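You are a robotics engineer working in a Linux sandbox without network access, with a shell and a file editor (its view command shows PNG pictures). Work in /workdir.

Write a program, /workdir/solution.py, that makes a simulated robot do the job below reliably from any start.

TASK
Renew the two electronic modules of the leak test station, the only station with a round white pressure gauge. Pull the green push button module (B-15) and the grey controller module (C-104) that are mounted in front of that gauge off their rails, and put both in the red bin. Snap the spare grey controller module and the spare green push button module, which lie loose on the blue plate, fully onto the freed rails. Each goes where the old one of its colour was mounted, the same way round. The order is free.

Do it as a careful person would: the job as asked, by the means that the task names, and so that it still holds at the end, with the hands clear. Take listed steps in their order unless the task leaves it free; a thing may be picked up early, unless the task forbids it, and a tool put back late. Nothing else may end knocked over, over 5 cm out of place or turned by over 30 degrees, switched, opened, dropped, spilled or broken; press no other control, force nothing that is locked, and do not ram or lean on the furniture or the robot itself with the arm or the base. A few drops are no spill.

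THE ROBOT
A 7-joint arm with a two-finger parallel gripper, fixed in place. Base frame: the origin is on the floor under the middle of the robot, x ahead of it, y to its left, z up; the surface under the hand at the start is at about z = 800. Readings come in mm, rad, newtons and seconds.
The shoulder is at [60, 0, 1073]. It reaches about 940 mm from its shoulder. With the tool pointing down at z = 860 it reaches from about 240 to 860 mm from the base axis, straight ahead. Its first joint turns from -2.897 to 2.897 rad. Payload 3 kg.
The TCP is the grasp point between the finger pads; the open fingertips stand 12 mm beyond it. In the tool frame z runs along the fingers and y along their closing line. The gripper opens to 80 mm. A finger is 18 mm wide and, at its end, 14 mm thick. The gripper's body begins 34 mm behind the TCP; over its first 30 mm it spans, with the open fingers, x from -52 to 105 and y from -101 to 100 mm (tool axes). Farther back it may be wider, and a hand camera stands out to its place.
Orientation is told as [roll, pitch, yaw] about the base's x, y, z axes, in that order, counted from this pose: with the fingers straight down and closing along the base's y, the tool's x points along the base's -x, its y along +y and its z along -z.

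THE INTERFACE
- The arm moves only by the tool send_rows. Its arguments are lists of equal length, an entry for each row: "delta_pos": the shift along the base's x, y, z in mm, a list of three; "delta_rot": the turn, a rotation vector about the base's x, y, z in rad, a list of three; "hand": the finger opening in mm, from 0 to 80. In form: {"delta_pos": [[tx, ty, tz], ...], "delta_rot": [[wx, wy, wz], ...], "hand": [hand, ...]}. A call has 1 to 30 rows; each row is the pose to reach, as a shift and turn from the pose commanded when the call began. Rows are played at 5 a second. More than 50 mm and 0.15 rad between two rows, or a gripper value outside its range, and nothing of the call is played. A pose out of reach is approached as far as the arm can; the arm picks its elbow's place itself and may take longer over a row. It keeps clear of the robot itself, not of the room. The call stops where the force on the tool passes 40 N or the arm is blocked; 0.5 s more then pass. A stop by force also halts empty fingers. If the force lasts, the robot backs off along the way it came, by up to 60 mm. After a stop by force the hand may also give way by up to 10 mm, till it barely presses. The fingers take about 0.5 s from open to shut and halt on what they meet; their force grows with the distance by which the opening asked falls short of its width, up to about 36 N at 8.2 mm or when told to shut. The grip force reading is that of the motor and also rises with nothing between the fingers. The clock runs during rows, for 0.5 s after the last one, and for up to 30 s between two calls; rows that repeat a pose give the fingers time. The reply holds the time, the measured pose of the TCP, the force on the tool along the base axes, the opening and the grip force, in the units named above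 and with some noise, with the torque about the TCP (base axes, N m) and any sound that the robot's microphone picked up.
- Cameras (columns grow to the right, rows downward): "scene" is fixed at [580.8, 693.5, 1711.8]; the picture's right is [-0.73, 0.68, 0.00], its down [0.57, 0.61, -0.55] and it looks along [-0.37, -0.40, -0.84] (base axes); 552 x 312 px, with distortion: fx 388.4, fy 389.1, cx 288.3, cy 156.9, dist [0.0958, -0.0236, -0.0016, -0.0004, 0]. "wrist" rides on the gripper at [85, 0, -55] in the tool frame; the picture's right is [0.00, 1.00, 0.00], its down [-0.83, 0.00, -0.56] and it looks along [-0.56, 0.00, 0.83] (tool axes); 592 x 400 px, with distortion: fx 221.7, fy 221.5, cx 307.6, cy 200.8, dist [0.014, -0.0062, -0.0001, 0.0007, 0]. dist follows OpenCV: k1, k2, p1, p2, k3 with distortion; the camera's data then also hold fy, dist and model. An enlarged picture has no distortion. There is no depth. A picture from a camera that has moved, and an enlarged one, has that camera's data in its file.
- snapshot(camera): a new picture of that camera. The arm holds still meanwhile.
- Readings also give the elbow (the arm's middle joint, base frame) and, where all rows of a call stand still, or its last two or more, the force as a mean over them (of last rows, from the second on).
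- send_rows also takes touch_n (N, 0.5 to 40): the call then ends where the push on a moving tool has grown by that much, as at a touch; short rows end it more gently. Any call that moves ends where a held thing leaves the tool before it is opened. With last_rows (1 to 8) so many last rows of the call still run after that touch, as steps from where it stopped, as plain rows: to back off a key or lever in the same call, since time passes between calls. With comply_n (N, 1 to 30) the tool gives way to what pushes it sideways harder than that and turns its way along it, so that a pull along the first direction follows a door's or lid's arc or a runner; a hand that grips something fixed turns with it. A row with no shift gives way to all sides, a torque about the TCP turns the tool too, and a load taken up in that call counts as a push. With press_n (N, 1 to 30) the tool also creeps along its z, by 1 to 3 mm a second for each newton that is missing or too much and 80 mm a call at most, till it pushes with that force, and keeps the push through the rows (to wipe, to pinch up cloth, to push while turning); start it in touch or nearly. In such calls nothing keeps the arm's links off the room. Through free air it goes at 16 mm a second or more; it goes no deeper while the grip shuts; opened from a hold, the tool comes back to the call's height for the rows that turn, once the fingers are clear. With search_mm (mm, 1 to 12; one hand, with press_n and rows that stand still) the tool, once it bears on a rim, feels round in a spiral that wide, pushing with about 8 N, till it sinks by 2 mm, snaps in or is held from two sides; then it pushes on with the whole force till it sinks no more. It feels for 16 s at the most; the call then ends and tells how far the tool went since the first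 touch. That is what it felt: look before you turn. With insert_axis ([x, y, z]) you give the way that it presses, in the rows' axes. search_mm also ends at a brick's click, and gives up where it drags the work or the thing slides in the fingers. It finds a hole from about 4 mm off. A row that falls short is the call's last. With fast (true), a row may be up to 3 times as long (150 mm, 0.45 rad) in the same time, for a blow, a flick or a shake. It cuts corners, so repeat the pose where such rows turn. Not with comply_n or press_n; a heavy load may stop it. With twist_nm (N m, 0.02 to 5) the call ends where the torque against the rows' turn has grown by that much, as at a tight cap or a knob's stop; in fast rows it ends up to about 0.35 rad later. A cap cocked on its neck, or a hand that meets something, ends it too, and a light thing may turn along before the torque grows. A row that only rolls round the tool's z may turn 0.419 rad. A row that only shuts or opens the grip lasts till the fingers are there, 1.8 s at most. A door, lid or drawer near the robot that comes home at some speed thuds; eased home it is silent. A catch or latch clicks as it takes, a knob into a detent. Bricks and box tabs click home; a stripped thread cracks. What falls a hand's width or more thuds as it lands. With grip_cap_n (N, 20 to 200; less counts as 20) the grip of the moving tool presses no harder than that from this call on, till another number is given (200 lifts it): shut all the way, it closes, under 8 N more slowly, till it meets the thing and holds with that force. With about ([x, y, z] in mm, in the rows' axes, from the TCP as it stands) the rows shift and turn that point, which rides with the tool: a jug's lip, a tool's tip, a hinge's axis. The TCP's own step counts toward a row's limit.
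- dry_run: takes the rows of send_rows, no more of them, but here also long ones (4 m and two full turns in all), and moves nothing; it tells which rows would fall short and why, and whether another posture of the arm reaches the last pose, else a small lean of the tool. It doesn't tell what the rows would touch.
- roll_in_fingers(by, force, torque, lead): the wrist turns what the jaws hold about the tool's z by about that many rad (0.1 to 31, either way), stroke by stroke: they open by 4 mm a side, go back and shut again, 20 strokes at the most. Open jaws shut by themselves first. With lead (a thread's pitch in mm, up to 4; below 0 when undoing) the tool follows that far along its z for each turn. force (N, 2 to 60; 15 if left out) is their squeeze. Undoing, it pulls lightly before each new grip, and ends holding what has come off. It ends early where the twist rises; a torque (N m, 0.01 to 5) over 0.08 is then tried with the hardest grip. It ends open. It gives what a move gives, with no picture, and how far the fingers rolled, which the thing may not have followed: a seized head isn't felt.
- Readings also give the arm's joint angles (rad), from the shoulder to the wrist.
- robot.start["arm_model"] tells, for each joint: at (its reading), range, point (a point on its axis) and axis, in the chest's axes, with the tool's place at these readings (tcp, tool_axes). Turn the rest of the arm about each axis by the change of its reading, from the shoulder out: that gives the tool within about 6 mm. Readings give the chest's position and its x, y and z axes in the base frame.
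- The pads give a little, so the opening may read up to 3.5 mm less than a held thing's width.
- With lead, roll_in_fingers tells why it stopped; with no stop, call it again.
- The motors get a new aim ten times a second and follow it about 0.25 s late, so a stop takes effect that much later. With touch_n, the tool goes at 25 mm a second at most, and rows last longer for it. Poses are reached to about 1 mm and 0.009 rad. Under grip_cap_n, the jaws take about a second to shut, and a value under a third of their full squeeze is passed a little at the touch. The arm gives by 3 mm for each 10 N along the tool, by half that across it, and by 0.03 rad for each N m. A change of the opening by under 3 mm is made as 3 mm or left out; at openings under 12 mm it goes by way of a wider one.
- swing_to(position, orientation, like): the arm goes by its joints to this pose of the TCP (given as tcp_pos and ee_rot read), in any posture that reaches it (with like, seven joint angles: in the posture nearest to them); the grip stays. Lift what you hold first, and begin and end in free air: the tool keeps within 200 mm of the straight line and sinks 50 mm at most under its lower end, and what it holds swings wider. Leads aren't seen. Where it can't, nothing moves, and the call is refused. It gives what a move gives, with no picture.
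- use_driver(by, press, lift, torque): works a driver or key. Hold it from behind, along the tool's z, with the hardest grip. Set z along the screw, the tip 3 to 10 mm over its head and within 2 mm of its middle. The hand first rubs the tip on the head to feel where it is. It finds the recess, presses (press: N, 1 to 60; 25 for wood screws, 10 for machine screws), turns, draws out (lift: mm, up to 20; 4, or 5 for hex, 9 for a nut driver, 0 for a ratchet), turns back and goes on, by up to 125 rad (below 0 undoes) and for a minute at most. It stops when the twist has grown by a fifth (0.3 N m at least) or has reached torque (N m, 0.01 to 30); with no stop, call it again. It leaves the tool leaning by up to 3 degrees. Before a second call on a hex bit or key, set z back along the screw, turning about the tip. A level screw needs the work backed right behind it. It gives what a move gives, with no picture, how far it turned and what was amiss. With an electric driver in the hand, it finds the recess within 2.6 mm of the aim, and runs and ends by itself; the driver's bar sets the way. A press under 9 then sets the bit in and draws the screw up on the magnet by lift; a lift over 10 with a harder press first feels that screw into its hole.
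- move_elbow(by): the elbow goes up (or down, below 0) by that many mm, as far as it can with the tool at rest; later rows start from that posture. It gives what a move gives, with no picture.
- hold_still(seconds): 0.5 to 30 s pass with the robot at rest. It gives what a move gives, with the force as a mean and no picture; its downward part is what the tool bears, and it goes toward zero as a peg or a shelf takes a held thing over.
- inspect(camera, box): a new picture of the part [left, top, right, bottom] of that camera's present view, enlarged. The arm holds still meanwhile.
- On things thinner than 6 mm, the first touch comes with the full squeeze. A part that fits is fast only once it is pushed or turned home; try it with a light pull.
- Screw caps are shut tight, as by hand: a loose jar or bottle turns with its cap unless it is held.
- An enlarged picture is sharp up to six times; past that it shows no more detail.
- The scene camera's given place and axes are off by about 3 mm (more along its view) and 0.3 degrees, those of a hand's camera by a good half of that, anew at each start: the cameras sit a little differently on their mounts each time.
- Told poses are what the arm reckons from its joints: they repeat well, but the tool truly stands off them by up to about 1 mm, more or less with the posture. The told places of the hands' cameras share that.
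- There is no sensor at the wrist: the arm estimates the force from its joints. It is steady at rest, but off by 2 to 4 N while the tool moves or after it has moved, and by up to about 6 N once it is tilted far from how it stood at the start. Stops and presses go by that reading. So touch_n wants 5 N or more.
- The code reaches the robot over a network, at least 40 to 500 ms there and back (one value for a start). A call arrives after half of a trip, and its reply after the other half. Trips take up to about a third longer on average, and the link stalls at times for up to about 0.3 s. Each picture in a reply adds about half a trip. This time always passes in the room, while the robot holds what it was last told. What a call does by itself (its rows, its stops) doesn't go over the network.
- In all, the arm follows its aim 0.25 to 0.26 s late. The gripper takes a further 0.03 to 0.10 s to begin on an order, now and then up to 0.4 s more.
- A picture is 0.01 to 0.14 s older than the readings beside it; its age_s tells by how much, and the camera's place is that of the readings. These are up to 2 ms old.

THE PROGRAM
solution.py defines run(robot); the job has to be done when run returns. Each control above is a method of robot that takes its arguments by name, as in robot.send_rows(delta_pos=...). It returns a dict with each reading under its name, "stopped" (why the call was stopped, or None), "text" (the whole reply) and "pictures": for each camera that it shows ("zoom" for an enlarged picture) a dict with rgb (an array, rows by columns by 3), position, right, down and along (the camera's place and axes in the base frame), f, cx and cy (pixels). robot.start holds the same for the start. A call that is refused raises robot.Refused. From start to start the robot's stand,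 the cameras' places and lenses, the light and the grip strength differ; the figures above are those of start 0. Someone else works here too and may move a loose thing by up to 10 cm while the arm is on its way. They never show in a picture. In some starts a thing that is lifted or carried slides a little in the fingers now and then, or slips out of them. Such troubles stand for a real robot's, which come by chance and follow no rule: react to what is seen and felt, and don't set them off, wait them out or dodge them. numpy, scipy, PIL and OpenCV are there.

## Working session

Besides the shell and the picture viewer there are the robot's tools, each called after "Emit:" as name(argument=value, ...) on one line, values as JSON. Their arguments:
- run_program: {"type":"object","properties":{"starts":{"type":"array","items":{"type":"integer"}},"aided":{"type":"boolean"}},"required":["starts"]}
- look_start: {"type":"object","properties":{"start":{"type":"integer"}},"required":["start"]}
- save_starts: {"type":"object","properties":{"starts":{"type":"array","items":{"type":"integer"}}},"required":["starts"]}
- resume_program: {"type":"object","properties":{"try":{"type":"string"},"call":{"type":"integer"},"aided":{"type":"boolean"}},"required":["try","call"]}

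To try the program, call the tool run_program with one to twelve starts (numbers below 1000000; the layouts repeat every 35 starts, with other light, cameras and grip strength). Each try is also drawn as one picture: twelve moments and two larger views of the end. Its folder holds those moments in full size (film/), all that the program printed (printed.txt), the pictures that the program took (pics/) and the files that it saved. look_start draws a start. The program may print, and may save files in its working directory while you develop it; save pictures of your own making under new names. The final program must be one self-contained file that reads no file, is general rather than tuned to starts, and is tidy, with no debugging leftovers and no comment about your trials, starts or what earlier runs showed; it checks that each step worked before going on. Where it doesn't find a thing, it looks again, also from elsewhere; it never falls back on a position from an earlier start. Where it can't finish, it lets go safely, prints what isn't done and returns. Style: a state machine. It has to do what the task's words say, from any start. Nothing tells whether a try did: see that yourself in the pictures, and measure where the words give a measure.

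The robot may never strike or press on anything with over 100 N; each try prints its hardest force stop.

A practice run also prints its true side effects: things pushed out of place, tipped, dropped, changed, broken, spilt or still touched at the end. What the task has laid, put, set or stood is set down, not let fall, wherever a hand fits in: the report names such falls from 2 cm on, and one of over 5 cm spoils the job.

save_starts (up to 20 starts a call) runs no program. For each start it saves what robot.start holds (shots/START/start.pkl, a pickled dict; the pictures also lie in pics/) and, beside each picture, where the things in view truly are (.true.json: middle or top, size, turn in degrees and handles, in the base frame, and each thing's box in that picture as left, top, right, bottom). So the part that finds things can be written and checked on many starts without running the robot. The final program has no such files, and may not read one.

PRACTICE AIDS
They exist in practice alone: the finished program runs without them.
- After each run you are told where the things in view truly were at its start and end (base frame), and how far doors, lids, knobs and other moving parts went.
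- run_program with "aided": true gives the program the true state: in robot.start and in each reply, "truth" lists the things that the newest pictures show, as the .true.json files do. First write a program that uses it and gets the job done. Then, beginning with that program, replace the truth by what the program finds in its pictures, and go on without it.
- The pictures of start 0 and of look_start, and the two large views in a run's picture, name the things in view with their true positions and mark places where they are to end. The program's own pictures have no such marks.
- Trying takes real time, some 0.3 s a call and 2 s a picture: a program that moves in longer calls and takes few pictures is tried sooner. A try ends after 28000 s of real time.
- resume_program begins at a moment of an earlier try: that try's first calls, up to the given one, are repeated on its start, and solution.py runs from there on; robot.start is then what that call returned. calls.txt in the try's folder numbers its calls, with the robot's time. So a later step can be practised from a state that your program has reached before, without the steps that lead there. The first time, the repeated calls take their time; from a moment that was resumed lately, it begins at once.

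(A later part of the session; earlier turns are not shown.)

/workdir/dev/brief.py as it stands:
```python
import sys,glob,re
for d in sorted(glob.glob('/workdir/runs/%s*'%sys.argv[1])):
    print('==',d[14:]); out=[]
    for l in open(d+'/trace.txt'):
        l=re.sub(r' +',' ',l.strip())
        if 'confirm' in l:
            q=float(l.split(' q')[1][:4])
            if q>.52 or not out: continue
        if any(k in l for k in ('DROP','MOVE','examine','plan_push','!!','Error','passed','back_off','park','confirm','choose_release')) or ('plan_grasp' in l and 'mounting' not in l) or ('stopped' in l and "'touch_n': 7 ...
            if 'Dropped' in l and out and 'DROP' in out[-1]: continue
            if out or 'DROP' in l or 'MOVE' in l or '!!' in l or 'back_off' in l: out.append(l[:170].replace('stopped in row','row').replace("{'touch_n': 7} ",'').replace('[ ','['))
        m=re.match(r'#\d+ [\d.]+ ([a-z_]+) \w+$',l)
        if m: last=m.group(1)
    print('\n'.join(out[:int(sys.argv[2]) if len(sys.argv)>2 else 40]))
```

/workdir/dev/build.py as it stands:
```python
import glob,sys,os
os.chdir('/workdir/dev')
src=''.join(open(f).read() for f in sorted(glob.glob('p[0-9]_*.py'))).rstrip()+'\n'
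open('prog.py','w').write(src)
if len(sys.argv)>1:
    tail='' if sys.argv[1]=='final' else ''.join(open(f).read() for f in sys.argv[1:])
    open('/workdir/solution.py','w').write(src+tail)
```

```bash
cd /workdir/dev && cat p4_arm.py p5_plan.py
```

```text
# ---------------------------------------------------------------- arm

DOWN = np.diag([-1., 1., -1.])      # the tool's axes with the fingers down and the camera facing along x
OPEN = 80.
TOUCH = 7
WRIST_MIDDLE, WRIST_RANGE, FOREARM_SLANT = .78, 2.7, .42
ELBOW_ASIDE, WOUND_UP = .45, 1.     # angles of the third joint past which the posture is put right


class Dropped(Exception):
    """The held module has left the fingers."""


class Retry(Exception):
    """A step did not work out; its state starts again."""


def facing(yaw, lean=(0, 0, 0)):
    return turn(Z * yaw) @ turn(lean) @ DOWN


def wrist_angles(pose):
    """The hand's yaw, wound the way that the last joint allows, and its lean."""
    _, _, z, w = Rotation.from_matrix(pose.R @ DOWN).as_quat()
    middle = bearing(pose.p) + WRIST_MIDDLE
    yaw = middle + (2 * np.arctan2(z, w) - middle + np.pi) % (2 * np.pi) - np.pi
    return yaw, rotation_vector(turn(-Z * yaw) @ pose.R @ DOWN)


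def wrist_allows(pose):
    """Whether the wrist takes this pose with the elbow up: a leaning hand needs the forearm rolled."""
    outward, aside, _ = turn(-Z * bearing(pose.p)) @ pose.R[:, 2]
    roll = np.arctan2(aside, FOREARM_SLANT - outward)
    twist = wrist_angles(pose)[0] - bearing(pose.p) - WRIST_MIDDLE
    return abs(roll) < 1.5 and max(abs(twist), abs(twist + roll)) < WRIST_RANGE


def backed(tool, distance):
    return tool.shifted(-distance * tool.R[:, 2])


def path(waypoints, step):
    """Poses along straight lines through the waypoints, at most step mm apart."""
    poses = []
    for a, b in zip(waypoints, waypoints[1:]):
        (yaw_a, lean_a), (yaw_b, lean_b) = wrist_angles(a), wrist_angles(b)
        angle = abs(yaw_b - yaw_a) + np.linalg.norm(lean_b - lean_a)
        count = int(np.ceil(max(np.linalg.norm(b.p - a.p) / step, angle / .12)))
        poses += [Pose(facing(yaw_a + share * (yaw_b - yaw_a), lean_a + share * (lean_b - lean_a)),
                       a.p + share * (b.p - a.p)) for share in np.linspace(0, 1, count + 1)[1:]]
    return poses


class Arm:
    """The robot's moves and pictures, and what its fingers hold."""

    def __init__(self, robot):
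        self.robot, self.reply = robot, robot.start
        self.opening = OPEN
        self.load = self.in_hand = self.load_width = None
        picture = robot.start['pictures']['wrist']
        place = Pose(np.c_[picture['right'], picture['down'], picture['along']], picture['position'])
        self.camera = View(picture, self.pose.inv @ place)      # in the tool's axes
        self.calibrated = self.heard_snap = False

    @property
    def pose(self):
        return Pose(Rotation.from_euler('xyz', self.reply['ee_rot']).as_matrix() @ DOWN, self.reply['tcp_pos'])

    @property
    def width(self):
        return self.reply['gripper_width']

    @property
    def twist(self):
        return abs(self.reply['joint angles'][2])

    @property
    def load_pose(self):
        return self.pose @ self.in_hand

    def rows(self, poses):
        """The arguments of a call through these poses, with turns that may grow past half a circle."""
        start, turns = self.pose, [np.zeros(3)]
        for pose in poses:
            short = rotation_vector(pose.R @ start.R.T)
            long = short * (1 - 2 * np.pi / max(np.linalg.norm(short), 1e-9))
            turns.append(short if np.linalg.norm(short - turns[-1]) < np.pi else long)
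        return dict(delta_pos=[(pose.p - start.p).tolist() for pose in poses],
                    delta_rot=np.array(turns[1:]).tolist(), hand=[float(self.opening)] * len(poses))

    def send(self, poses, **guards):
        """Plays one call; tells whether it was stopped."""
        self.reply = self.robot.send_rows(**self.rows(poses), **guards)
        self.heard_snap |= 'snap' in self.reply['text']
        stopped = self.reply['stopped'] or ''
        if self.load and ('left the tool' in stopped or self.width < self.load_width - 4):
            raise Dropped
        return bool(stopped)

    def move(self, *goals, step=42, touch=None):
        """Goes through the goals; with touch, tells whether it met something that pushed back that hard."""
        poses = path([self.pose, *goals], step) + [goals[-1]]
        length = 30 if touch else 18
        for first in range(0, len(poses), length):
            part = poses[first:first + length]
            if touch:
                if self.send(part, touch_n=touch):
                    return True
            elif self.send(part) or not self.pose.near(part[-1], 15, .1):
                raise Retry(self.reply['stopped'] or 'the hand fell short of its goal')
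        return False

    def settle(self, goal):
        """Goes to a goal in free air as exactly as the arm can."""
        for _ in range(3):
            self.move(goal, step=15)
            if self.pose.near(goal, .25, .003):
                break

    def travel(self, goal, floor):
        """Goes up, across and down to the goal, crossing with the hand and its load above the floor."""
        def raised(tool):
            parts = [(hand(self.opening), tool)] + ([(self.load, tool @ self.in_hand)] if self.load else [])
            return tool.shifted(Z * max(0, *(floor - shape.bottom(pose) for shape, pose in parts)))

        if not self.pose.near(goal, 15, .15):
            if self.twist > WOUND_UP:
                self.move(raised(self.pose))
                self.unwind(floor + 170)
            self.move(raised(self.pose), raised(goal), goal)
        elif not self.pose.near(goal, 2, .02):
            self.move(goal)
        if self.twist > ELBOW_ASIDE:
            self.reply = self.robot.move_elbow(by=200)

    def unwind(self, height):
        """Lifts the hand to that height at least, and there swings the arm back to its plain posture."""
        azimuth, (yaw, _) = bearing(self.pose.p), wrist_angles(self.pose)
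        place = at_level(self.pose.p, max(height, self.pose.p[2]))
        self.move(Pose(facing(yaw), place))
        with suppress(self.robot.Refused):
            self.reply = self.robot.swing_to(position=place.tolist(), orientation=self.reply['ee_rot'],
                                             like=[azimuth, 0, 0, 2.2, 0, 1.2, azimuth - yaw])

    def ease_off(self):
        """Takes back a downward push that is still on."""
        for _ in range(4):
            push = self.reply['wrist_force'][2]
            if push > TOUCH:
                self.move(self.pose.shifted(Z * push / 3))

    def can_reach(self, *goals):
        poses = path([self.pose, *goals], 60)
        reply = self.robot.dry_run(**self.rows(poses[::-1 - len(poses) // 30][::-1]))
        return 'would fall short' not in reply

    def set_fingers(self, opening):
        self.opening = opening
        self.send([self.pose] * 4)

    def grip(self, shape, pose, width):
        """Closes on a shape of that width; tells whether it is held."""
        self.set_fingers(width - 11)
        if abs(self.width - width) > 4:
            return False
        self.load, self.in_hand, self.load_width = shape, self.pose.inv @ pose, self.width
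        return True

    def release(self, opening=OPEN):
        self.load = None
        self.set_fingers(opening)

    def look(self, target=None, half=None, others=()):
        """A view from the hand camera, enlarged to half mm round the target if there is one."""
        tool, camera = self.pose, self.camera
        if target is None:
            picture = self.robot.snapshot(camera='wrist')['pictures']['wrist']
        else:
            local = tool.inv(target)
            size = camera.size * np.clip(2 * half / abs(camera.scale(local)) / camera.size[1], 1 / 6, 1)
            low = np.clip(camera.project(local) - size / 2, 0, camera.size - size)
            picture = self.robot.inspect(camera='wrist', box=np.int32(np.r_[low, low + size]).tolist())
            picture = picture['pictures']['zoom']
        blockers = [(Shape(fingers(self.width) + [PALM], 50), tool), *others]
        return View(picture, tool @ camera.pose, blockers + ([(self.load, self.load_pose)] if self.load else []))

    def calibrate(self):
        """Finds from the fingers in its picture how far the camera sits off its given place."""
        view = self.look()
        view.pose, view.blockers = self.camera.pose, [(Shape([PALM], 50), Pose())]
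        shape = Shape(fingers(self.width), 1)
        pose, quality = max((fit(shape, Pose(p=shift), [view], (3, 2, 1.3, 1, 1), SHIFTING)
                             for shift in itertools.product((-4, 0, 4), (-3, 0, 3), (-4, 0, 4))),
                            key=lambda trial: trial[1])
        if quality > .48:
            self.camera.pose, self.calibrated = self.camera.pose.shifted(-pose.p), True

    def see_load(self):
        """Measures how the load sits between the pads; tells whether that could be seen."""
        tool, was = self.pose, self.load_pose
        view = self.look(was(self.load.middle), 65)
        view.blockers.pop()
        x, y, z = tool.R.T
        freedom = np.r_[SHIFTING, [[0, 0, 0, *y]]]
        pose, quality = fit(self.load, was, [view], (3, 2, 1.3, 1, 1), freedom)
        for along, down, swing in itertools.product((0, -5, 5), (0, 5, -4, 10), (0, -.12, .12)):
            if quality > SURE:
                break
            start = was.turned(swing * y, tool.p).shifted(along * x + down * z)
            trial = fit(self.load, start, [view], (5, 3, 2, 1.3, 1, 1), freedom)
            if trial[1] > quality + .03:
                pose, quality = trial
        if quality < SEEN:
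            pose, quality = max((fit(self.load, was.turned(roll * x, tool.p), [view], (5, 3, 2, 1.3, 1, 1))
                                 for roll in (-.18, -.09, .09, .18)), key=lambda trial: trial[1])
        if quality > SEEN:
            self.in_hand = tool.inv @ pose
        return quality > SEEN


# ---------------------------------------------------------------- planning

ACROSS = facing(np.pi / 2)      # the tool's axes on an upright module that is held by its front and back
PAD = 3                         # from the TCP on to the middle of the pads
UPRIGHT = .45                   # the most that a module may lean and still be taken that way
RESTS = [turn(np.pi / 2 * axis) for axis in (0 * X, X, -X, Y, -Y, 2 * X)]
BODY = Shape([PALM] + WRIST + [box(WHITE, (-105, 105), (-105, 105), (-300, -185))], 6)
Pinch = namedtuple('Pinch', 'axis width spots')
Grasp = namedtuple('Grasp', 'cost tool square width')   # tool poses in the module's axes, before and after closing


def yawed(rotations, count):
    return [turn(Z * 2 * np.pi * k / count) @ R for R in rotations for k in range(count)]


def tilt(R):
    """How far a thing with these axes is from standing upright."""
    return np.arccos(np.clip(R[2, 2], -1, 1))


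def nearest_rest(R):
    """The way of lying on a face that a thing with these axes is nearest to."""
    return min(RESTS, key=lambda rest: tilt(R @ rest.T))


def lean_of(R):
    return np.pi - tilt(R)


def opening_for(width):
    return min(OPEN, width + 20)


class Kind:
    """One kind of module: its model, how it can be held, and where it is mounted."""

    def __init__(self, name, shape, hold, pinches):
        self.name, self.shape, self.pinches = name, shape, pinches
        self.hold = Pose(ACROSS, hold)      # the tool's pose on the module for mounting
        self.mount = None

    def grasps(self, pose, askew):
        """The ways of taking such a module from above, plainest first; with askew, also with the pads not flat on."""
        squares = [(-1, self.hold, self.pinches[0].width)] if tilt(pose.R) < UPRIGHT else []
        down = -pose.R[2]
        for pinch in self.pinches:
            if abs(down[pinch.axis]) > .65:
                continue
            for spot, side, lean in itertools.product(pinch.spots, (1, -1), np.linspace(-.96, .96, 13)):
                y = side * np.eye(3)[pinch.axis]
                z = turn(lean * y) @ unit(down - y * (down @ y))
                tool = Pose(np.c_[np.cross(y, z), y, z], spot - PAD * z)
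                cost = abs(lean) + level_distance(pose(spot), pose(self.shape.middle)) / 50 + (pinch.width < 50)
                squares.append((cost, tool, pinch.width))
        found = []
        for cost, tool, width in squares:
            x, y, z = tool.R.T
            level = np.clip(-np.arctan2(down @ y, down @ z), -.2, .2)
            found += [Grasp(cost + 4 * abs(roll - level), tool.turned(roll * x, tool(PAD * Z)), tool, width)
                      for roll in ((level, 0, -.18, -.09, .09, .18) if askew else (0,))]
        return sorted(found, key=lambda grasp: grasp.cost)

    def suits(self, grasp):
        """Whether the open fingers pass the module, and nothing but the pads touches it in this grasp."""
        held, tips = [(self.shape, grasp.square.inv)], Shape(fingers(opening_for(grasp.width)), 4)
        return (clearance(BODY, Pose(), held) > 4
                and clearance(Shape(fingers(grasp.width + 3), 4), Pose(), held) > 0
                and all(clearance(tips, backed(grasp.tool, back), [(self.shape, Pose())]) > 1 for back in (0, 15, 30)))


def kinds():
    return [Kind('push button module', BUTTON_MODULE, (0, -10, 28),
                 [Pinch(0, 71, [(0, y, 23) for y in (-26, -13, 0, 13, 26)]),
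                  Pinch(0, 46.5, [(0, y, -2) for y in (-18, 18)]),
                  Pinch(1, 71.5, [(24, 0, 45)]),
                  Pinch(2, 43.5, [(24, 20, 21.7)]),
                  Pinch(2, 33, [(-26.5, 0, 16.5), (-27.5, 36, 16.5), (-27.5, -38, 16.5)])]),
            Kind('controller module', CONTROLLER, (0, 0, 66),
                 [Pinch(0, 64, [(0, y, z) for y in (-19, 0, 19) for z in (12, 45, 63)]),
                  Pinch(1, 69.5, [(x, 0, z) for x in (-16, 0, 16) for z in (21, 42, 63)])])]


class Module:
    """An old module or a spare: where it is, and how far it has got."""

    def __init__(self, kind, old):
        self.kind, self.shape, self.old = kind, kind.shape, old
        self.name = f'{"old" if old else "spare"} {kind.name}'
        self.pose = None
        self.loose, self.done = not old, False
        self.failed_tools = []      # tool poses in which it could not be gripped or set down

    @property
    def middle(self):
        return self.pose(self.shape.middle)

    def untried(self, tool):
        return not any(tool.near(failed, 12, .3) for failed in self.failed_tools)


def hand_fits(tool, width, obstacles, margin=4):
    """Whether the open hand can come to this pose along its fingers."""
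    tips = Shape(fingers(opening_for(width)), 4)
    return wrist_allows(tool) and all(clearance(shape, backed(tool, back), obstacles) > margin
                                      for back in (0, 30, 70) for shape in (tips, BODY))


def release_poses(shape, in_hand, width, contents):
    """Tool poses, in the bin's axes, from which the load can be let go in it: low and level ones first.

    Places near the low front come first as well, which leaves room for the next thing behind.
    """
    walls = Shape(BIN.parts[1:], 4)
    obstacles = [(walls, Pose()), *contents]
    tips = Shape(fingers(opening_for(width)), 4)
    choices = []
    for yaw, pitch, roll in itertools.product((0, np.pi), np.arange(6) * .11, np.arange(-3, 4) * .11):
        R = facing(yaw, (roll, pitch, 0))
        tipped = tilt(R @ in_hand.R @ nearest_rest(R @ in_hand.R).T)
        choices += [(tipped + .2 * lean_of(R) + yaw / 100 + lift / 25 + abs(x) / 400 - y / 300,
                     R @ in_hand.R, np.array([x, y, BIN_FLOOR + lift]))
                    for x in np.arange(-18, 19, 9) for y in np.arange(-64, 65, 8) for lift in (0, 10, 20, 35)]
    for _, R, spot in sorted(choices, key=lambda choice: choice[0]):
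        pose = shape.stood(R, spot)
        tool = pose @ in_hand.inv
        if all(clearance(part, place.shifted(Z * rise), obstacles) > 4.5
               for rise in (0, 30, 60, 90) for part, place in ((BODY, tool), (tips, tool), (shape, pose))):
            yield tool


def grasp_plan(module, spots, obstacles, can_reach):
    """How to take a loose module, as (grasp, pose to lay it in or None); None if there is no way.

    A spare that the hand cannot take as for mounting is laid down at the spots and taken anew, as seldom as can be.
    """
    kind = module.kind
    stops = [[kind.shape.stood(kind.mount.R @ R, spot) for spot in spots] for R in yawed(RESTS, 4)]
    suits = cache(kind.suits)

    @cache
    def grasps(pose):
        return kind.grasps(pose, askew=pose is module.pose)

    @cache
    def has_room(pose, tool, width):
        return module.untried(pose @ tool) and hand_fits(pose @ tool, width, obstacles, 4 if pose is module.pose else 6)

    @cache
    def in_reach(pose, tool):
        return can_reach(backed(pose @ tool, 90), pose @ tool)

    def steps(pose, layings):
        if not layings:
            return [(grasp, None) for grasp in grasps(pose) if module.old or grasp.tool.near(kind.hold, 3, .06)]
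        choices = []
        for grasp, poses in itertools.product(grasps(pose), stops):
            R = poses[0].R
            axes = R @ grasp.square.R
            if axes[2, 2] < -.54 and abs(axes[2, 1]) < .2 and tilt(R) < (layings - .5) * np.pi / 2:
                cost = grasp.cost + lean_of(axes) ** 2 + 3 * abs(R[2, 0]) - .6 * R[:, 0] @ kind.mount.R[:, 0]
                choices += [(cost + .2 * rank, grasp, stop) for rank, stop in enumerate(poses)]
        return [choice[1:] for choice in sorted(choices, key=lambda choice: choice[0])]

    @cache
    def plan(pose, layings):
        for grasp, stop in steps(pose, layings):
            ends = [(pose, grasp.tool)] + ([(stop, grasp.square)] if stop else [])
            if (all(has_room(*end, grasp.width) for end in ends) and suits(grasp)
                    and (not stop or plan(stop, layings - 1)) and all(in_reach(*end) for end in ends)):
                return grasp, stop
        return None

    return next(filter(None, (plan(module.pose, layings) for layings in range(1 if module.old else 6))), None)
```

Emit:
run_program(starts=[22,23,24,25])

```text
start 22: the program ran to its end; ended at 252 s after 139 calls; force stops 0; side effects: none; picture: runs/033_start22/film.png
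truly, at the start (base frame, mm): leak test button rail middle [380.0, 603.0, 878.0], turned -45.0 degrees; push button module middle [377.0, 601.0, 901.0], turned -45.0 degrees; reject bin middle [392.0, 209.0, 862.0], turned -135.0 degrees; leak test controller rail middle [299.0, 653.0, 878.0], turned -45.0 degrees; controller module middle [295.0, 649.0, 917.0], turned -45.0 degrees; gauging run switch middle [549.0, 449.0, 963.0], turned to 70.0 degrees (shut 0.0, open 70.0); gauging data plug middle [478.0, 467.0, 917.0], turned -45.0 degrees; gauging start button middle [585.0, 414.0, 920.0], slid to -0.0 (shut 0.0, open 3.0); gauging stop button middle [601.0, 397.0, 920.0], slid to -0.0 (shut 0.0, open 3.0); gauging data cable middle [418.0, 425.0, 855.0]; spare stop button middle [248.0, 375.0, 843.0], slid to -0.0 (shut 0.0, open 3.0); controller module middle [539.0, 461.0, 917.0], turned -45.0 degrees; spare start button middle [232.0, 392.0, 843.0], slid to -0.0 (shut 0.0, open 3.0); light sensor stand middle [700.0, 349.0, 1021.0], turned -45.0 degrees; push button module middle [607.0, 403.0, 901.0], turned -45.0 degrees; push button module middle [254.0, 381.0, 825.0], turned -45.0 degrees
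truly, at the end (base frame, mm): push button module middle [340.0, 227.0, 829.0], turned -133.0 degrees; reject bin middle [392.0, 209.0, 862.0], turned -135.0 degrees; leak test controller rail middle [299.0, 653.0, 878.0], turned -45.0 degrees; controller module middle [422.0, 193.0, 845.0], turned 44.0 degrees; spare run switch middle [304.0, 638.0, 963.0], turned to 0.0 degrees (shut 0.0, open 70.0); leak test stop button middle [334.0, 233.0, 848.0], slid to -0.0 (shut 0.0, open 3.0); leak test start button middle [349.0, 250.0, 848.0], slid to -0.0 (shut 0.0, open 3.0); spare stop button middle [371.0, 595.0, 919.0], slid to -0.0 (shut 0.0, open 3.0); leak test run switch middle [433.0, 203.0, 891.0], turned to 70.0 degrees (shut 0.0, open 70.0); gauging data plug middle [478.0, 467.0, 917.0], turned -45.0 degrees; spare start button middle [355.0, 611.0, 919.0], slid to -0.0 (shut 0.0, open 3.0); gauging data cable middle [418.0, 425.0, 855.0]; leak test data plug middle [233.0, 655.0, 917.0], turned -45.0 degrees
truly, parts that move: gauging run switch turns from 0 (shut) to 70 (open) degrees: 70 at the start, 70 to 70 on the way, 70 at the end; gauging start button slides from 0 (shut) to 3 (open) mm: -0 at the start, -0 to -0 on the way, -0 at the end; gauging stop button slides from 0 (shut) to 3 (open) mm: -0 at the start, -0 to -0 on the way, -0 at the end; spare stop button slides from 0 (shut) to 3 (open) mm: -0 at the start, -0 to -0 on the way, -0 at the end; spare start button slides from 0 (shut) to 3 (open) mm: -0 at the start, -0 to -0 on the way, -0 at the end; leak test run switch turns from 0 (shut) to 70 (open) degrees: 70 at the start, 70 to 70 on the way, 70 at the end; leak test start button slides from 0 (shut) to 3 (open) mm: -0 at the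 start, -0 to -0 on the way, -0 at the end; leak test stop button slides from 0 (shut) to 3 (open) mm: -0 at the start, -0 to -0 on the way, -0 at the end
Both modules are renewed.

start 23: the program ran to its end; ended at 275 s after 140 calls; force stops 0; side effects: none; picture: runs/033_start23/film.png
truly, at the start (base frame, mm): push button module middle [692.0, 108.0, 901.0], turned -90.0 degrees; reject bin middle [425.0, -180.0, 862.0], turned -180.0 degrees; controller module middle [667.0, 200.0, 917.0], turned -90.0 degrees; leak test run switch middle [666.0, 185.0, 963.0], turned to 70.0 degrees (shut 0.0, open 70.0); spare run switch middle [446.0, 165.0, 887.0], turned to 0.0 degrees (shut 0.0, open 70.0); leak test data plug middle [628.0, 248.0, 917.0], turned -90.0 degrees; leak test start button middle [683.0, 131.0, 920.0], slid to -0.0 (shut 0.0, open 3.0); leak test stop button middle [683.0, 108.0, 920.0], slid to -0.0 (shut 0.0, open 3.0); controller module middle [447.0, 180.0, 841.0], turned -90.0 degrees; leak test data cable middle [589.0, 234.0, 847.0]; spare start button middle [441.0, 63.0, 843.0], slid to -0.0 (shut 0.0, open 3.0); spare stop button middle [441.0, 40.0, 843.0], slid to -0.0 (shut 0.0, open 3.0); pressure knob middle [885.0, 204.0, 1080.0], turned to 225.0 degrees (shut 0.0, open 270.0); gauging data plug middle [668.0, -58.0, 917.0], turned -90.0 degrees; push button module middle [449.0, 40.0, 825.0], turned -90.0 degrees
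truly, at the end (base frame, mm): push button module middle [402.0, -129.0, 829.0], turned -178.0 degrees; reject bin middle [425.0, -180.0, 862.0], turned 180.0 degrees; leak test controller rail middle [673.0, 201.0, 878.0], turned -90.0 degrees; controller module middle [422.0, -207.0, 845.0], turned -179.0 degrees; spare run switch middle [666.0, 186.0, 963.0], turned to 0.0 degrees (shut 0.0, open 70.0); leak test stop button middle [402.0, -121.0, 848.0], slid to -0.0 (shut 0.0, open 3.0); leak test start button middle [425.0, -120.0, 848.0], slid to -0.0 (shut 0.0, open 3.0); leak test run switch middle [407.0, -206.0, 891.0], turned to 70.0 degrees (shut 0.0, open 70.0); spare stop button middle [683.0, 109.0, 920.0], slid to -0.0 (shut 0.0, open 3.0); gauging data plug middle [668.0, -58.0, 917.0], turned -90.0 degrees; spare start button middle [683.0, 132.0, 919.0], slid to -0.0 (shut 0.0, open 3.0); gauging data cable middle [596.0, -45.0, 855.0]; leak test data plug middle [628.0, 248.0, 917.0], turned -90.0 degrees
truly, parts that move: leak test run switch turns from 0 (shut) to 70 (open) degrees: 70 at the start, 70 to 70 on the way, 70 at the end; spare run switch turns from 0 (shut) to 70 (open) degrees: 0 at the start, 0 to 0 on the way, 0 at the end; leak test start button slides from 0 (shut) to 3 (open) mm: -0 at the start, -0 to -0 on the way, -0 at the end; leak test stop button slides from 0 (shut) to 3 (open) mm: -0 at the start, -0 to -0 on the way, -0 at the end; spare start button slides from 0 (shut) to 3 (open) mm: -0 at the start, -0 to -0 on the way, -0 at the end; spare stop button slides from 0 (shut) to 3 (open) mm: -0 at the start, -0 to -0 on the way, -0 at the end; pressure knob turns from 0 (shut) to 270 (open) degrees: 225 at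 the start, 225 to 225 on the way, 225 at the end; gauging run switch turns from 0 (shut) to 70 (open) degrees: 70 at the start, 70 to 70 on the way, 70 at the end
Both modules are renewed.

start 24: the program ran to its end; ended at 256 s after 142 calls; force stops 0; side effects: none; picture: runs/033_start24/film.png
truly, at the start (base frame, mm): push button module middle [377.0, 601.0, 901.0], turned -45.0 degrees; reject bin middle [392.0, 209.0, 862.0], turned -135.0 degrees; leak test controller rail middle [298.0, 653.0, 878.0], turned -45.0 degrees; controller module middle [294.0, 649.0, 917.0], turned -45.0 degrees; gauging data plug middle [478.0, 467.0, 917.0], turned -45.0 degrees; gauging run switch middle [549.0, 450.0, 963.0], turned to 70.0 degrees (shut 0.0, open 70.0); leak test stop button middle [371.0, 595.0, 920.0], slid to -0.0 (shut 0.0, open 3.0); leak test run switch middle [304.0, 638.0, 963.0], turned to 70.0 degrees (shut 0.0, open 70.0); gauging data cable middle [418.0, 425.0, 855.0]; leak test start button middle [355.0, 611.0, 920.0], slid to -0.0 (shut 0.0, open 3.0); spare stop button middle [248.0, 376.0, 843.0], slid to -0.0 (shut 0.0, open 3.0); controller module middle [539.0, 461.0, 917.0], turned -45.0 degrees; spare run switch middle [163.0, 467.0, 887.0], turned to 0.0 degrees (shut 0.0, open 70.0); spare start button middle [232.0, 392.0, 843.0], slid to -0.0 (shut 0.0, open 3.0); push button module middle [254.0, 382.0, 825.0], turned -45.0 degrees; gauging start button middle [585.0, 414.0, 920.0], slid to -0.0 (shut 0.0, open 3.0)
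truly, at the end (base frame, mm): push button module middle [341.0, 229.0, 829.0], turned -134.0 degrees; reject bin middle [392.0, 209.0, 862.0], turned -135.0 degrees; leak test controller rail middle [298.0, 653.0, 878.0], turned -45.0 degrees; controller module middle [422.0, 193.0, 845.0], turned 45.0 degrees; spare run switch middle [303.0, 638.0, 963.0], turned to 0.0 degrees (shut 0.0, open 70.0); leak test stop button middle [335.0, 235.0, 848.0], slid to -0.0 (shut 0.0, open 3.0); leak test start button middle [351.0, 251.0, 848.0], slid to -0.0 (shut 0.0, open 3.0); spare stop button middle [371.0, 595.0, 919.0], slid to -0.0 (shut 0.0, open 3.0); leak test run switch middle [433.0, 203.0, 891.0], turned to 70.0 degrees (shut 0.0, open 70.0); gauging data plug middle [478.0, 467.0, 917.0], turned -45.0 degrees; spare start button middle [354.0, 611.0, 919.0], slid to -0.0 (shut 0.0, open 3.0); leak test data plug middle [233.0, 655.0, 917.0], turned -45.0 degrees; gauging data cable middle [418.0, 425.0, 855.0]
truly, parts that move: gauging run switch turns from 0 (shut) to 70 (open) degrees: 70 at the start, 70 to 70 on the way, 70 at the end; leak test stop button slides from 0 (shut) to 3 (open) mm: -0 at the start, -0 to -0 on the way, -0 at the end; leak test run switch turns from 0 (shut) to 70 (open) degrees: 70 at the start, 70 to 70 on the way, 70 at the end; leak test start button slides from 0 (shut) to 3 (open) mm: -0 at the start, -0 to -0 on the way, -0 at the end; spare stop button slides from 0 (shut) to 3 (open) mm: -0 at the start, -0 to -0 on the way, -0 at the end; spare run switch turns from 0 (shut) to 70 (open) degrees: 0 at the start, 0 to 0 on the way, 0 at the end; spare start button slides from 0 (shut) to 3 (open) mm: -0 at the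 start, -0 to -0 on the way, -0 at the end; gauging start button slides from 0 (shut) to 3 (open) mm: -0 at the start, -0 to -0 on the way, -0 at the end
Both modules are renewed.

start 25: the program ran to its end; ended at 318 s after 142 calls; force stops 0; side effects: none; picture: runs/033_start25/film.png
truly, at the start (base frame, mm): push button module middle [692.0, 108.0, 901.0], turned -90.0 degrees; reject bin middle [425.0, -180.0, 862.0], turned 180.0 degrees; controller module middle [667.0, 200.0, 917.0], turned -90.0 degrees; spare run switch middle [446.0, 165.0, 887.0], turned to 0.0 degrees (shut 0.0, open 70.0); spare start button middle [441.0, 63.0, 843.0], slid to -0.0 (shut 0.0, open 3.0); spare stop button middle [441.0, 40.0, 843.0], slid to -0.0 (shut 0.0, open 3.0); controller module middle [447.0, 180.0, 841.0], turned -90.0 degrees; push button module middle [450.0, 40.0, 825.0], turned -90.0 degrees; leak test run switch middle [666.0, 185.0, 963.0], turned to 70.0 degrees (shut 0.0, open 70.0); leak test data plug middle [628.0, 248.0, 917.0], turned -90.0 degrees; leak test stop button middle [683.0, 108.0, 920.0], slid to -0.0 (shut 0.0, open 3.0); leak test start button middle [683.0, 131.0, 920.0], slid to -0.0 (shut 0.0, open 3.0); gauging data cable middle [596.0, -45.0, 855.0]; gauging data plug middle [668.0, -58.0, 917.0], turned -90.0 degrees; leak test data cable middle [589.0, 234.0, 847.0]; gauging run switch middle [706.0, -121.0, 963.0], turned to 70.0 degrees (shut 0.0, open 70.0)
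truly, at the end (base frame, mm): push button module middle [402.0, -139.0, 829.0], turned -178.0 degrees; reject bin middle [425.0, -180.0, 862.0], turned 180.0 degrees; leak test controller rail middle [673.0, 200.0, 878.0], turned -90.0 degrees; controller module middle [427.0, -237.0, 845.0], turned -179.0 degrees; spare run switch middle [666.0, 185.0, 963.0], turned to 0.0 degrees (shut 0.0, open 70.0); leak test stop button middle [401.0, -130.0, 848.0], slid to -0.0 (shut 0.0, open 3.0); leak test start button middle [424.0, -129.0, 848.0], slid to -0.0 (shut 0.0, open 3.0); spare stop button middle [683.0, 108.0, 919.0], slid to -0.0 (shut 0.0, open 3.0); gauging data plug middle [668.0, -58.0, 917.0], turned -90.0 degrees; spare start button middle [683.0, 131.0, 919.0], slid to -0.0 (shut 0.0, open 3.0); leak test data plug middle [628.0, 248.0, 917.0], turned -90.0 degrees; gauging data cable middle [596.0, -45.0, 855.0]
truly, parts that move: spare run switch turns from 0 (shut) to 70 (open) degrees: 0 at the start, 0 to 0 on the way, 0 at the end; spare start button slides from 0 (shut) to 3 (open) mm: -0 at the start, -0 to -0 on the way, -0 at the end; spare stop button slides from 0 (shut) to 3 (open) mm: -0 at the start, -0 to -0 on the way, -0 at the end; leak test run switch turns from 0 (shut) to 70 (open) degrees: 70 at the start, 70 to 70 on the way, 70 at the end; leak test stop button slides from 0 (shut) to 3 (open) mm: -0 at the start, -0 to -0 on the way, -0 at the end; leak test start button slides from 0 (shut) to 3 (open) mm: -0 at the start, -0 to -0 on the way, -0 at the end; gauging run switch turns from 0 (shut) to 70 (open) degrees: 70 at the start, 70 to 70 on the way, 70 at the end; pressure knob turns from 0 (shut) to 270 (open)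 degrees: 225 at the start, 225 to 225 on the way, 225 at the end
Both modules are renewed.
```

```bash
cd /workdir/dev && python3 brief.py 033 2>&1 | head -120; ls ../runs/033_start22; cat x_log.py
```

```text
== 033_start22

== 033_start23

== 033_start24

== 033_start25

calls.txt
film
film.png
log.pkl
pics
printed.txt
solution.py
states.pkl
trace.txt


# ======== development logging (not part of the final program)
import pickle as _pk, time as _tm
np.set_printoptions(linewidth=200, suppress=True, precision=1)
_LOG = []; _JOB = []; _SAVED = {}; RESUME = None
_OUT = open('trace.txt', 'w')
def _p(*a):
    print(*a, file=_OUT, flush=True)
class _Rec:
    def __init__(s, robot):
        s._r = robot; s.start = robot.start; s.Refused = robot.Refused; s.t = 0; s.n = 0; _LOG.append(('start', {}, dict(robot.start)))
    def __getattr__(s, name):
        def call(**kw):
            s.n += 1
            r = getattr(s._r, name)(**kw); _LOG.append((name, kw, dict(r)))
            if name == 'send_rows':
                s.t = r['time_s']; h = [l for l in r['text'].split('\n') if l.startswith('heard')]
                if r['stopped'] or h or kw.get('touch_n') in (12, 21, 27, 6):
                    _p('    #%d' % s.n, s.t, np.array(r['tcp_pos']), 'F', np.array(r['wrist_force']), 'w', r['gripper_width'], {k: v for k, v in kw.items() if k not in ('delta_pos', 'delta_rot', 'hand')}, (r['stopped'] or '')[:50].replace('the force on the tool changed', 'touch'), h, _JOB[0].module.kind.mount.inv((Pose(Rotation.from_euler('xyz', r['ee_rot']).as_matrix() @ DOWN, r['tcp_pos']) @ _JOB[0].arm.in_hand).p) if _STATES[-1] == 'seat_spare' else '')
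            if name == 'swing_to': _p('    #%d swing' % s.n, r['joint angles'], r['time_s'], r['stopped'])
            if name == 'move_elbow': _p('    #%d elbow' % s.n, _LOG[-2][2].get('joint angles', [0] * 3)[2], r['joint angles'][2])
            return r
        return call
def _ps(P):
    return None if P is None else '%s%s' % (P.p, np.degrees(rotation_vector(P.R)))
def _pw(j, P, shape=None):
    """In the frame of start 2: middle, up axis in the thing's axes, heading."""
    if P is None: return None
    Q = Pose(p=(681, 154, 876)) @ j.bench.inv @ P
    return '%s up%s x%s' % (Q(shape.middle) if shape else Q.p, np.round(10 * Q.R[2]).astype(int), np.round(10 * Q.R[:, 0]).astype(int))
def _enc(P): return None if P is None else (P.R, P.p)
def _dec(t): return None if t is None else Pose(*t)
def _dump(j):
    a = j.arm
    return dict(mods=[(_enc(m.pose), m.loose, m.done, [_enc(t) for t in m.failed_tools], _enc(m.kind.mount)) for m in j.modules], cur=j.module and j.modules.index(j.module), bench=_enc(j.bench), plate=j.plate, bin=_enc(j.bin), cam=_enc(a.camera.pose), opening=a.opening, load=bool(a.load), in_hand=_enc(a.in_hand), lw=a.load_width, lay=_enc(j.lay_at),
                grasp=j.grasp and (j.grasp.cost, _enc(j.grasp.tool), _enc(j.grasp.square), j.grasp.width), todo=dict(a.robot.__dict__.get('todo', {})))
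def _restore(j, d):
    a = j.arm
    for m, (p, m.loose, m.done, f, mo) in zip(j.modules, d['mods']): m.pose, m.failed_tools, m.kind.mount = _dec(p), [_dec(t) for t in f], _dec(mo)
    j.module = None if d['cur'] is None else j.modules[d['cur']]; j.bench, j.plate, j.bin, j.lay_at = _dec(d['bench']), d['plate'], _dec(d['bin']), _dec(d['lay'])
    a.camera.pose, a.calibrated, a.opening, a.in_hand, a.load_width = _dec(d['cam']), True, d['opening'], _dec(d['in_hand']), d['lw']
    a.load = j.module.shape if d['load'] else None
    if d['grasp']: g = d['grasp']; j.grasp = Grasp(g[0], _dec(g[1]), _dec(g[2]), g[3])
def _wrap(cls, name, show):
    f = getattr(cls, name)
    def g(self, *a, **k):
        rb = self.arm.robot if cls is Job else self.robot
        t = _tm.process_time()
        if show is None:
            _p('#%d' % rb.n, rb.t, name, self.module and _key(self.module)); _STATES.append(name); _SAVED[rb.n, name] = _dump(self)
        try: r = f(self, *a, **k)
        except (Dropped, Retry, Stuck) as e:
            if show is None: _p('  !!', repr(e))
            raise
        except Exception:
            import traceback; _p(traceback.format_exc()); raise
        if show: _p('  #%d' % rb.n, name, show(self, a, r), '%.0fs' % (_tm.process_time() - t))
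        return r
    g.__name__ = name
    setattr(cls, name, g)
def _key(m): return m.kind.name[0] + 'so'[m.old]
_STATES = ['']
for _n in 'find_station find_loose_things choose_task approach grip back_off lift bin_old check_bin lay_spare seat_spare park_spare check_seat find_lost finish'.split(): _wrap(Job, _n, None)
_wrap(Job, 'find_gauge', lambda s, a, r: '%s cam %s' % (r, s.arm.camera.pose.p))
_wrap(Job, 'confirm', lambda s, a, r: '%s q%.2f' % (_pw(s, r[0], a[0]) if s.bench else _ps(r[0]), r[1]) + (' seat %s' % s.module.kind.mount.inv(r[0].p) if _STATES[-1] == 'check_seat' else ''))
_wrap(Job, 'examine', lambda s, a, r: '%s -> %s' % (s.bench.inv(a[1]) + [681, 154, 876], _pw(s, r, a[0])))
_wrap(Job, 'plan_grasp', lambda s, a, r: '%s %s' % (_key(s.module), r and ('mounting' if s.grasp.square is s.module.kind.hold else 'w%.0f c%.2f tool %s' % (s.grasp.width, s.grasp.cost, _pw(s, s.grasping(0)))) + (' lay %s' % _pw(s, s.lay_at, s.module.shape) if s.lay_at else '')))
_wrap(Job, 'choose_release', lambda s, a, r: _ps(s.bin.inv @ Pose(r.R @ DOWN, r.p)))
_wrap(Job, 'push_home', lambda s, a, r: '%s %s' % (r, s.module.kind.mount.inv(s.arm.load_pose.p)))
_wrap(Arm, 'see_load', lambda s, a, r: '%s %s' % (r, _ps(Pose(s.in_hand.inv.R @ ACROSS.T, s.in_hand.inv.p))))
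def run(robot):
    rec = _Rec(robot)
    try:
        if RESUME:
            folder, n, name = RESUME
            d = _pk.load(open('/workdir/runs/%s/states.pkl' % folder, 'rb'))[n, name]
            rec.n = n; _LOG[:] = _pk.load(open('/workdir/runs/%s/log.pkl' % folder, 'rb'))[:n + 1]
            rec.start = dict(_LOG[0][2]); job = Job(rec); _restore(job, d); rec.todo = d['todo']
            job.arm.reply = next(r for _, _, r in _LOG[::-1] if 'tcp_pos' in r)
            job.find_station = getattr(job, name)
        else:
            job = Job(rec)
        _JOB.append(job); job.run()
    finally:
        _pk.dump(_LOG, open('log.pkl', 'wb')); _pk.dump(_SAVED, open('states.pkl', 'wb'))
```

View /workdir/runs/033_start25/film.png

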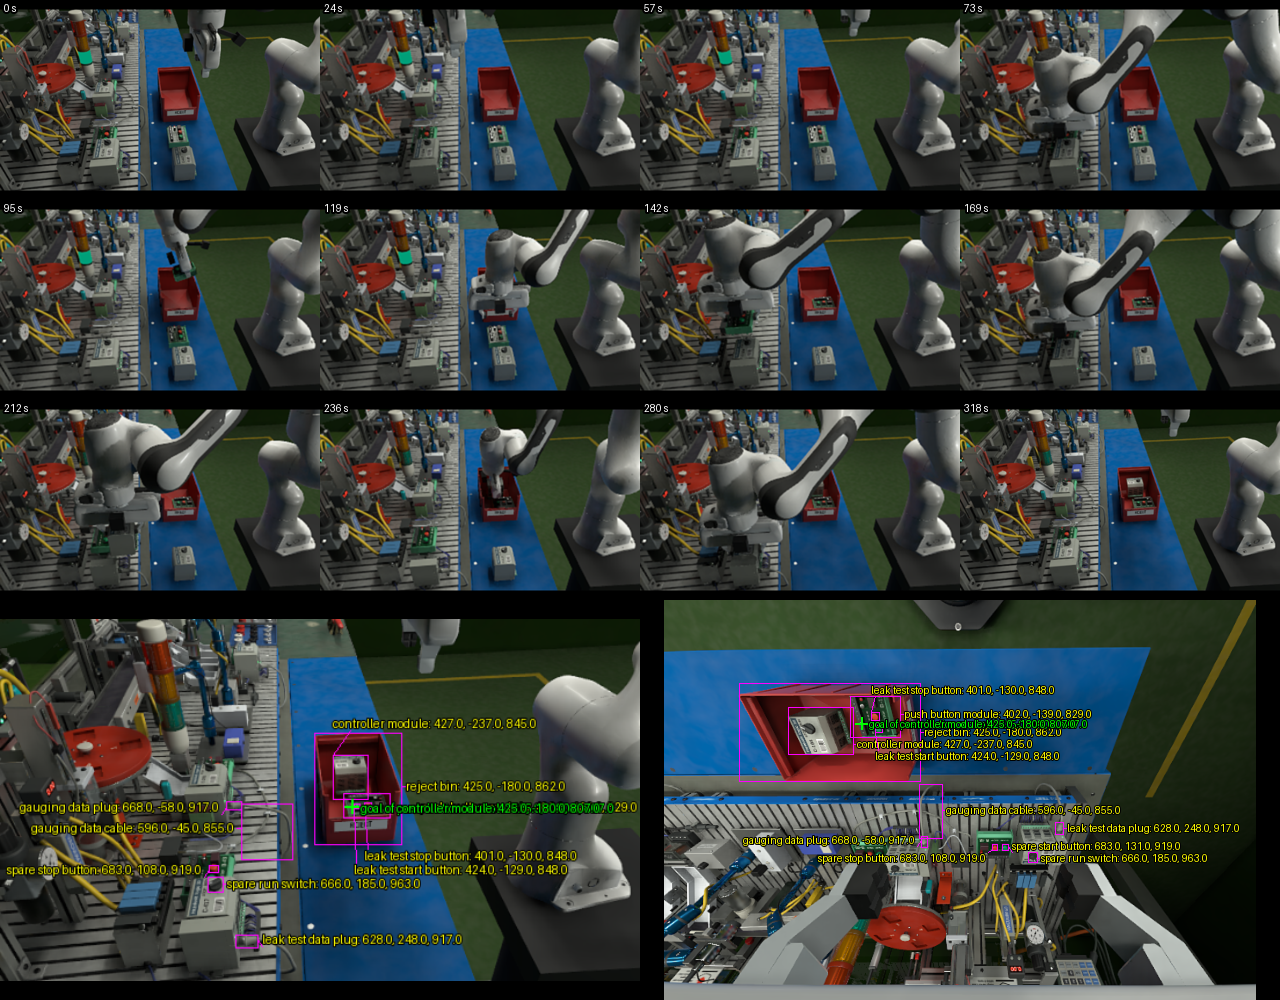

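```bash
cd /workdir/dev && cat x_drop.py x_all.py x_move.py; cat ../runs/033_start25/trace.txt | cut -c1-200
```

```text
# ---- development only: lets the module slip out somewhere along a carry
DROP_IN = {'lift', 'bin_old', 'seat_spare'}
_orig_getattr = _Rec.__getattr__
def _dropping(s, name):
    call = _orig_getattr(s, name)
    if name != 'send_rows':
        return call
    def send(**kw):
        job = _JOB[0]; arm = job.arm
        if 'rng' not in s.__dict__:
            s.rng = np.random.default_rng(int(np.sum(s.start['pictures']['wrist']['rgb'])) + SEED); s.__dict__.setdefault('todo', {})
        if arm.load and _STATES[-1] in DROP_IN and 'touch_n' not in kw:
            key = _key(job.module)
            left = s.todo.setdefault(key, s.rng.uniform(*(SPAN or (20, 520 if job.module.old else 400))) if key in WHICH else np.inf)
            d = np.r_[[np.zeros(3)], kw['delta_pos']]
            way = np.cumsum(np.linalg.norm(np.diff(d, axis=0), axis=1))
            s.todo[key] -= way[-1]
            if left < way[-1]:
                s.todo[key] = np.inf
                k = min(int(np.searchsorted(way, left)), len(way) - 1)
                rows = {n: kw[n][:k + 1] + [kw[n][k]] * 3 for n in ('delta_pos', 'delta_rot')}
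                r = dict(call(**rows, hand=kw['hand'][:k] + [80.] * 3 + kw['hand'][:1]))
                r['stopped'] = 'the held thing left the tool'
                _p('  DROP', key, job.bench.inv(r['tcp_pos']) + [681, 154, 876])
                return r
        return call(**kw)
    return send
_Rec.__getattr__ = _dropping
SEED = 1; WHICH = ('po', 'ps', 'co', 'cs'); SPAN = (10, 190)

# ---- development only: falsifies what is believed, as if a loose thing had been moved
_MOVED = set()
def _jolt(job, pose, about):
    rng = job.__dict__.setdefault('_rng', np.random.default_rng(int(np.sum(job.arm.robot.start['pictures']['wrist']['rgb'])) + SEED))
    for _ in range(100):
        shift = rng.uniform(40, 100) * turn(Z * rng.uniform(0, 6.3))[:, 0]
        if -340 < job.bench.inv(about + shift)[0] < -150: break
    yaw = rng.uniform(-.5, .5)
    _p('  MOVE', shift @ job.bench.R, np.degrees(yaw))
    return pose.turned(Z * yaw, about).shifted(shift)
def _before(name, act):
    f = getattr(Job, name)
    def g(self):
        if (name, self.module) not in _MOVED:
            _MOVED.add((name, self.module)); act(self)
        return f(self)
    g.__name__ = name; setattr(Job, name, g)
def _spare(job):
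    m = job.module
    if not m.old: m.pose = _jolt(job, m.pose, m.middle)
def _bin(job):
    new = _jolt(job, job.bin, job.bin.p)
    for m in job.binned: m.pose = new @ job.bin.inv @ m.pose
    job.bin = new
_before('approach', _spare); _before('bin_old', _bin)
#0 0 find_station None
  #4 find_gauge [ 857.3  203.8 1032.1] cam [ 85.5  -0.2 -55.2] 2s
  #7 confirm [691.3 108.  876.9][ 0.   0.  -0.1] q0.79 0s
  #9 confirm [670.  200.4 876.4][ 0.  0. -0.] q0.84 0s
#9 8.5 find_loose_things None
  #13 confirm [ 424.7 -178.7  863.8] up[ 0  0 10] x[10  0  0] q0.62 0s
  #14 confirm [ 423.7 -178.4  863.4] up[ 0  0 10] x[-10   0   0] q0.45 0s
  #16 confirm [449.9  39.8 824.9] up[ 0  0 10] x[10  0  0] q0.79 0s
  #18 confirm [447.7 179.6 842.9] up[ 0  0 10] x[10  0  0] q0.85 0s
#18 26.5 choose_task None
  #18 plan_grasp po mounting 0s
#18 26.5 approach po
  #20 confirm [691.9 107.8 899.7] up[ 0  0 10] x[10  0  0] q0.86 0s
  #22 confirm [691.7 107.7 900. ] up[ 0  0 10] x[10  0  0] q0.85 0s
#22 64.9 grip po
#28 76.7 lift po
  #29 see_load True [  0.  -10.3  27.2][-0.2 -0.1  0. ] 0s
    #30 80.3 [691.   97.9 919.9] F [-1.6 -1.2 -1.1] w 70.6 {}  ['heard: pop'] 
#30 80.3 bin_old po
  #32 choose_release [-26.9  39.5  48.3][ 6.3 18.9 -0. ] 2s
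  #34 see_load True [ -0.  -10.2  27.2][-0.2 -0.1  0. ] 0s
  #35 confirm [ 424.2 -180.2  863.4] up[ 0  0 10] x[10  0  0] q0.69 0s
    #40 104.4 [ 396.3 -139.7  847.9] F [-1.9 -0.7  2.4] w 70.6 {'touch_n': 7} stopped in row 8: touch by [] 
#42 109.4 check_bin po
  #45 confirm [ 402.7 -139.   828.6] up[ 0  0 10] x[  0 -10   0] q0.67 0s
#45 111.8 choose_task po
  #46 plan_grasp ps mounting 0s
#46 111.8 approach ps
  #48 confirm [449.9  39.8 823.9] up[ 0  0 10] x[10  0  0] q0.87 0s
  #50 confirm [449.8  39.7 823.7] up[ 0  0 10] x[10  0  0] q0.84 0s
#50 123.6 grip ps
#56 135.4 lift ps
  #57 see_load True [  0.  -10.4  27.5][-0.3 -0.2  0.4] 0s
#58 138.9 seat_spare ps
  #60 see_load True [  0.  -10.4  27.5][-0.3 -0.2  0.4] 0s
  #65 see_load True [  0.  -10.4  27.5][-0.3 -0.2  0.4] 0s
    #69 159.5 [691.6  97.5 907.6] F [-1.9 -1.2  1. ] w 70.7 {'touch_n': 12} stopped in row 12: touch b [] [-0.1 -0.   3.5]
    #70 164.8 [691.5  97.5 903.8] F [-5.4 -0.9  1.8] w 70.7 {'touch_n': 21} stopped in row 22: touch b ['heard: snap'] [-0.2 -0.1 -0.3]
  #71 see_load True [  0.  -10.4  27.5][-0.4 -0.2  0.4] 0s
    #72 168.7 [691.5  97.5 903.8] F [-2.1 -1.1 -2.2] w 70.7 {'touch_n': 6} stopped in row 11: touch b [] [-0.3 -0.  -0.2]
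  #72 push_home True [-0.3 -0.  -0.2] 0s
#74 173.8 check_seat ps
  #76 confirm [692.  108.1 899.9] up[ 0  0 10] x[10  0  0] q0.87 seat [-0.1  0.3 -0.6] 0s
#76 175.3 choose_task ps
  #76 plan_grasp co mounting 0s
#76 175.3 approach co
  #78 confirm [667.2 200.5 918.5] up[ 0  0 10] x[10  0  0] q0.79 0s
  #80 confirm [667.1 200.2 918.7] up[ 0  0 10] x[10  0  0] q0.79 0s
#80 181.9 grip co
#86 193.6 lift co
  #87 see_load True [ 0.1 -0.2 65.5][-0.3  0.  -0.2] 0s
    #88 197.1 [669.5 200.6 957.7] F [-2.1 -1.6 -2.4] w 63.8 {}  ['heard: pop'] 
#88 197.1 bin_old co
  #90 choose_release [  2.1 -43.6  76.8][-18.9   6.3   0. ] 12s
    #93 elbow -0.518 -0.197
  #94 see_load True [ 0.1  0.1 65.6][-0.3  0.  -0.2] 0s
  #95 confirm [ 428.3 -179.9  864.2] up[ 0  0 10] x[10  0  0] q0.75 0s
    #100 234.4 [ 430.2 -223.   876.4] F [-2.  -0.7 -0.2] w 63.8 {'touch_n': 7} stopped in row 8: touch by [] 
#102 239.5 check_bin co
  #105 confirm [ 428.1 -237.4  845.9] up[ 0  0 10] x[  0 -10   0] q0.92 0s
#105 241.8 choose_task co
  #106 plan_grasp cs mounting 0s
#106 241.8 approach cs
  #108 confirm [447.3 179.4 842.2] up[ 0  0 10] x[10  0  0] q0.86 0s
  #110 confirm [447.5 179.6 842.3] up[ 0  0 10] x[10  0  0] q0.87 0s
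#110 252.8 grip cs
#116 264.5 lift cs
  #117 see_load True [ 0.1  0.2 65.4][-0.1 -0.3  0. ] 0s
#118 268.0 seat_spare cs
  #120 see_load True [ 0.1  0.1 65.5][-0.1 -0.3  0. ] 0s
  #125 see_load True [ 0.1  0.  65.5][ 0.  -0.3  0. ] 0s
    #129 288.3 [670.1 201.1 946.1] F [-1.5 -1.8  1.7] w 63.8 {'touch_n': 12} stopped in row 13: touch b [] [0.1 0.  4.2]
    #130 294.3 [670.1 201.1 941.6] F [-6.6 -0.1 17.1] w 63.8 {'touch_n': 21}  ['heard: snap'] [ 0.2 -0.1 -0.3]
  #133 see_load True [ 0.1  0.1 65.5][ 0.  -0.3  0. ] 0s
    #134 301.0 [670.1 201.1 941.6] F [ 1.   2.6 -4.3] w 63.8 {'touch_n': 6}  [] [ 0.2 -0.1 -0.3]
  #134 push_home True [ 0.2 -0.1 -0.3] 0s
#136 306.6 check_seat cs
  #138 confirm [667.1 200.  918.5] up[ 0  0 10] x[10  0  0] q0.80 seat [-0.5 -1.2 -0.6] 0s
#138 307.9 choose_task cs
#138 307.9 finish cs
```

```bash
cd /workdir/dev && echo "SEED = 7; WHICH = ('po', 'ps', 'co', 'cs'); SPAN = None" > x_all.py && python3 build.py x_log.py x_drop.py x_all.py && tail -3 ../solution.py
```

```text
    return send
_Rec.__getattr__ = _dropping
SEED = 7; WHICH = ('po', 'ps', 'co', 'cs'); SPAN = None
```

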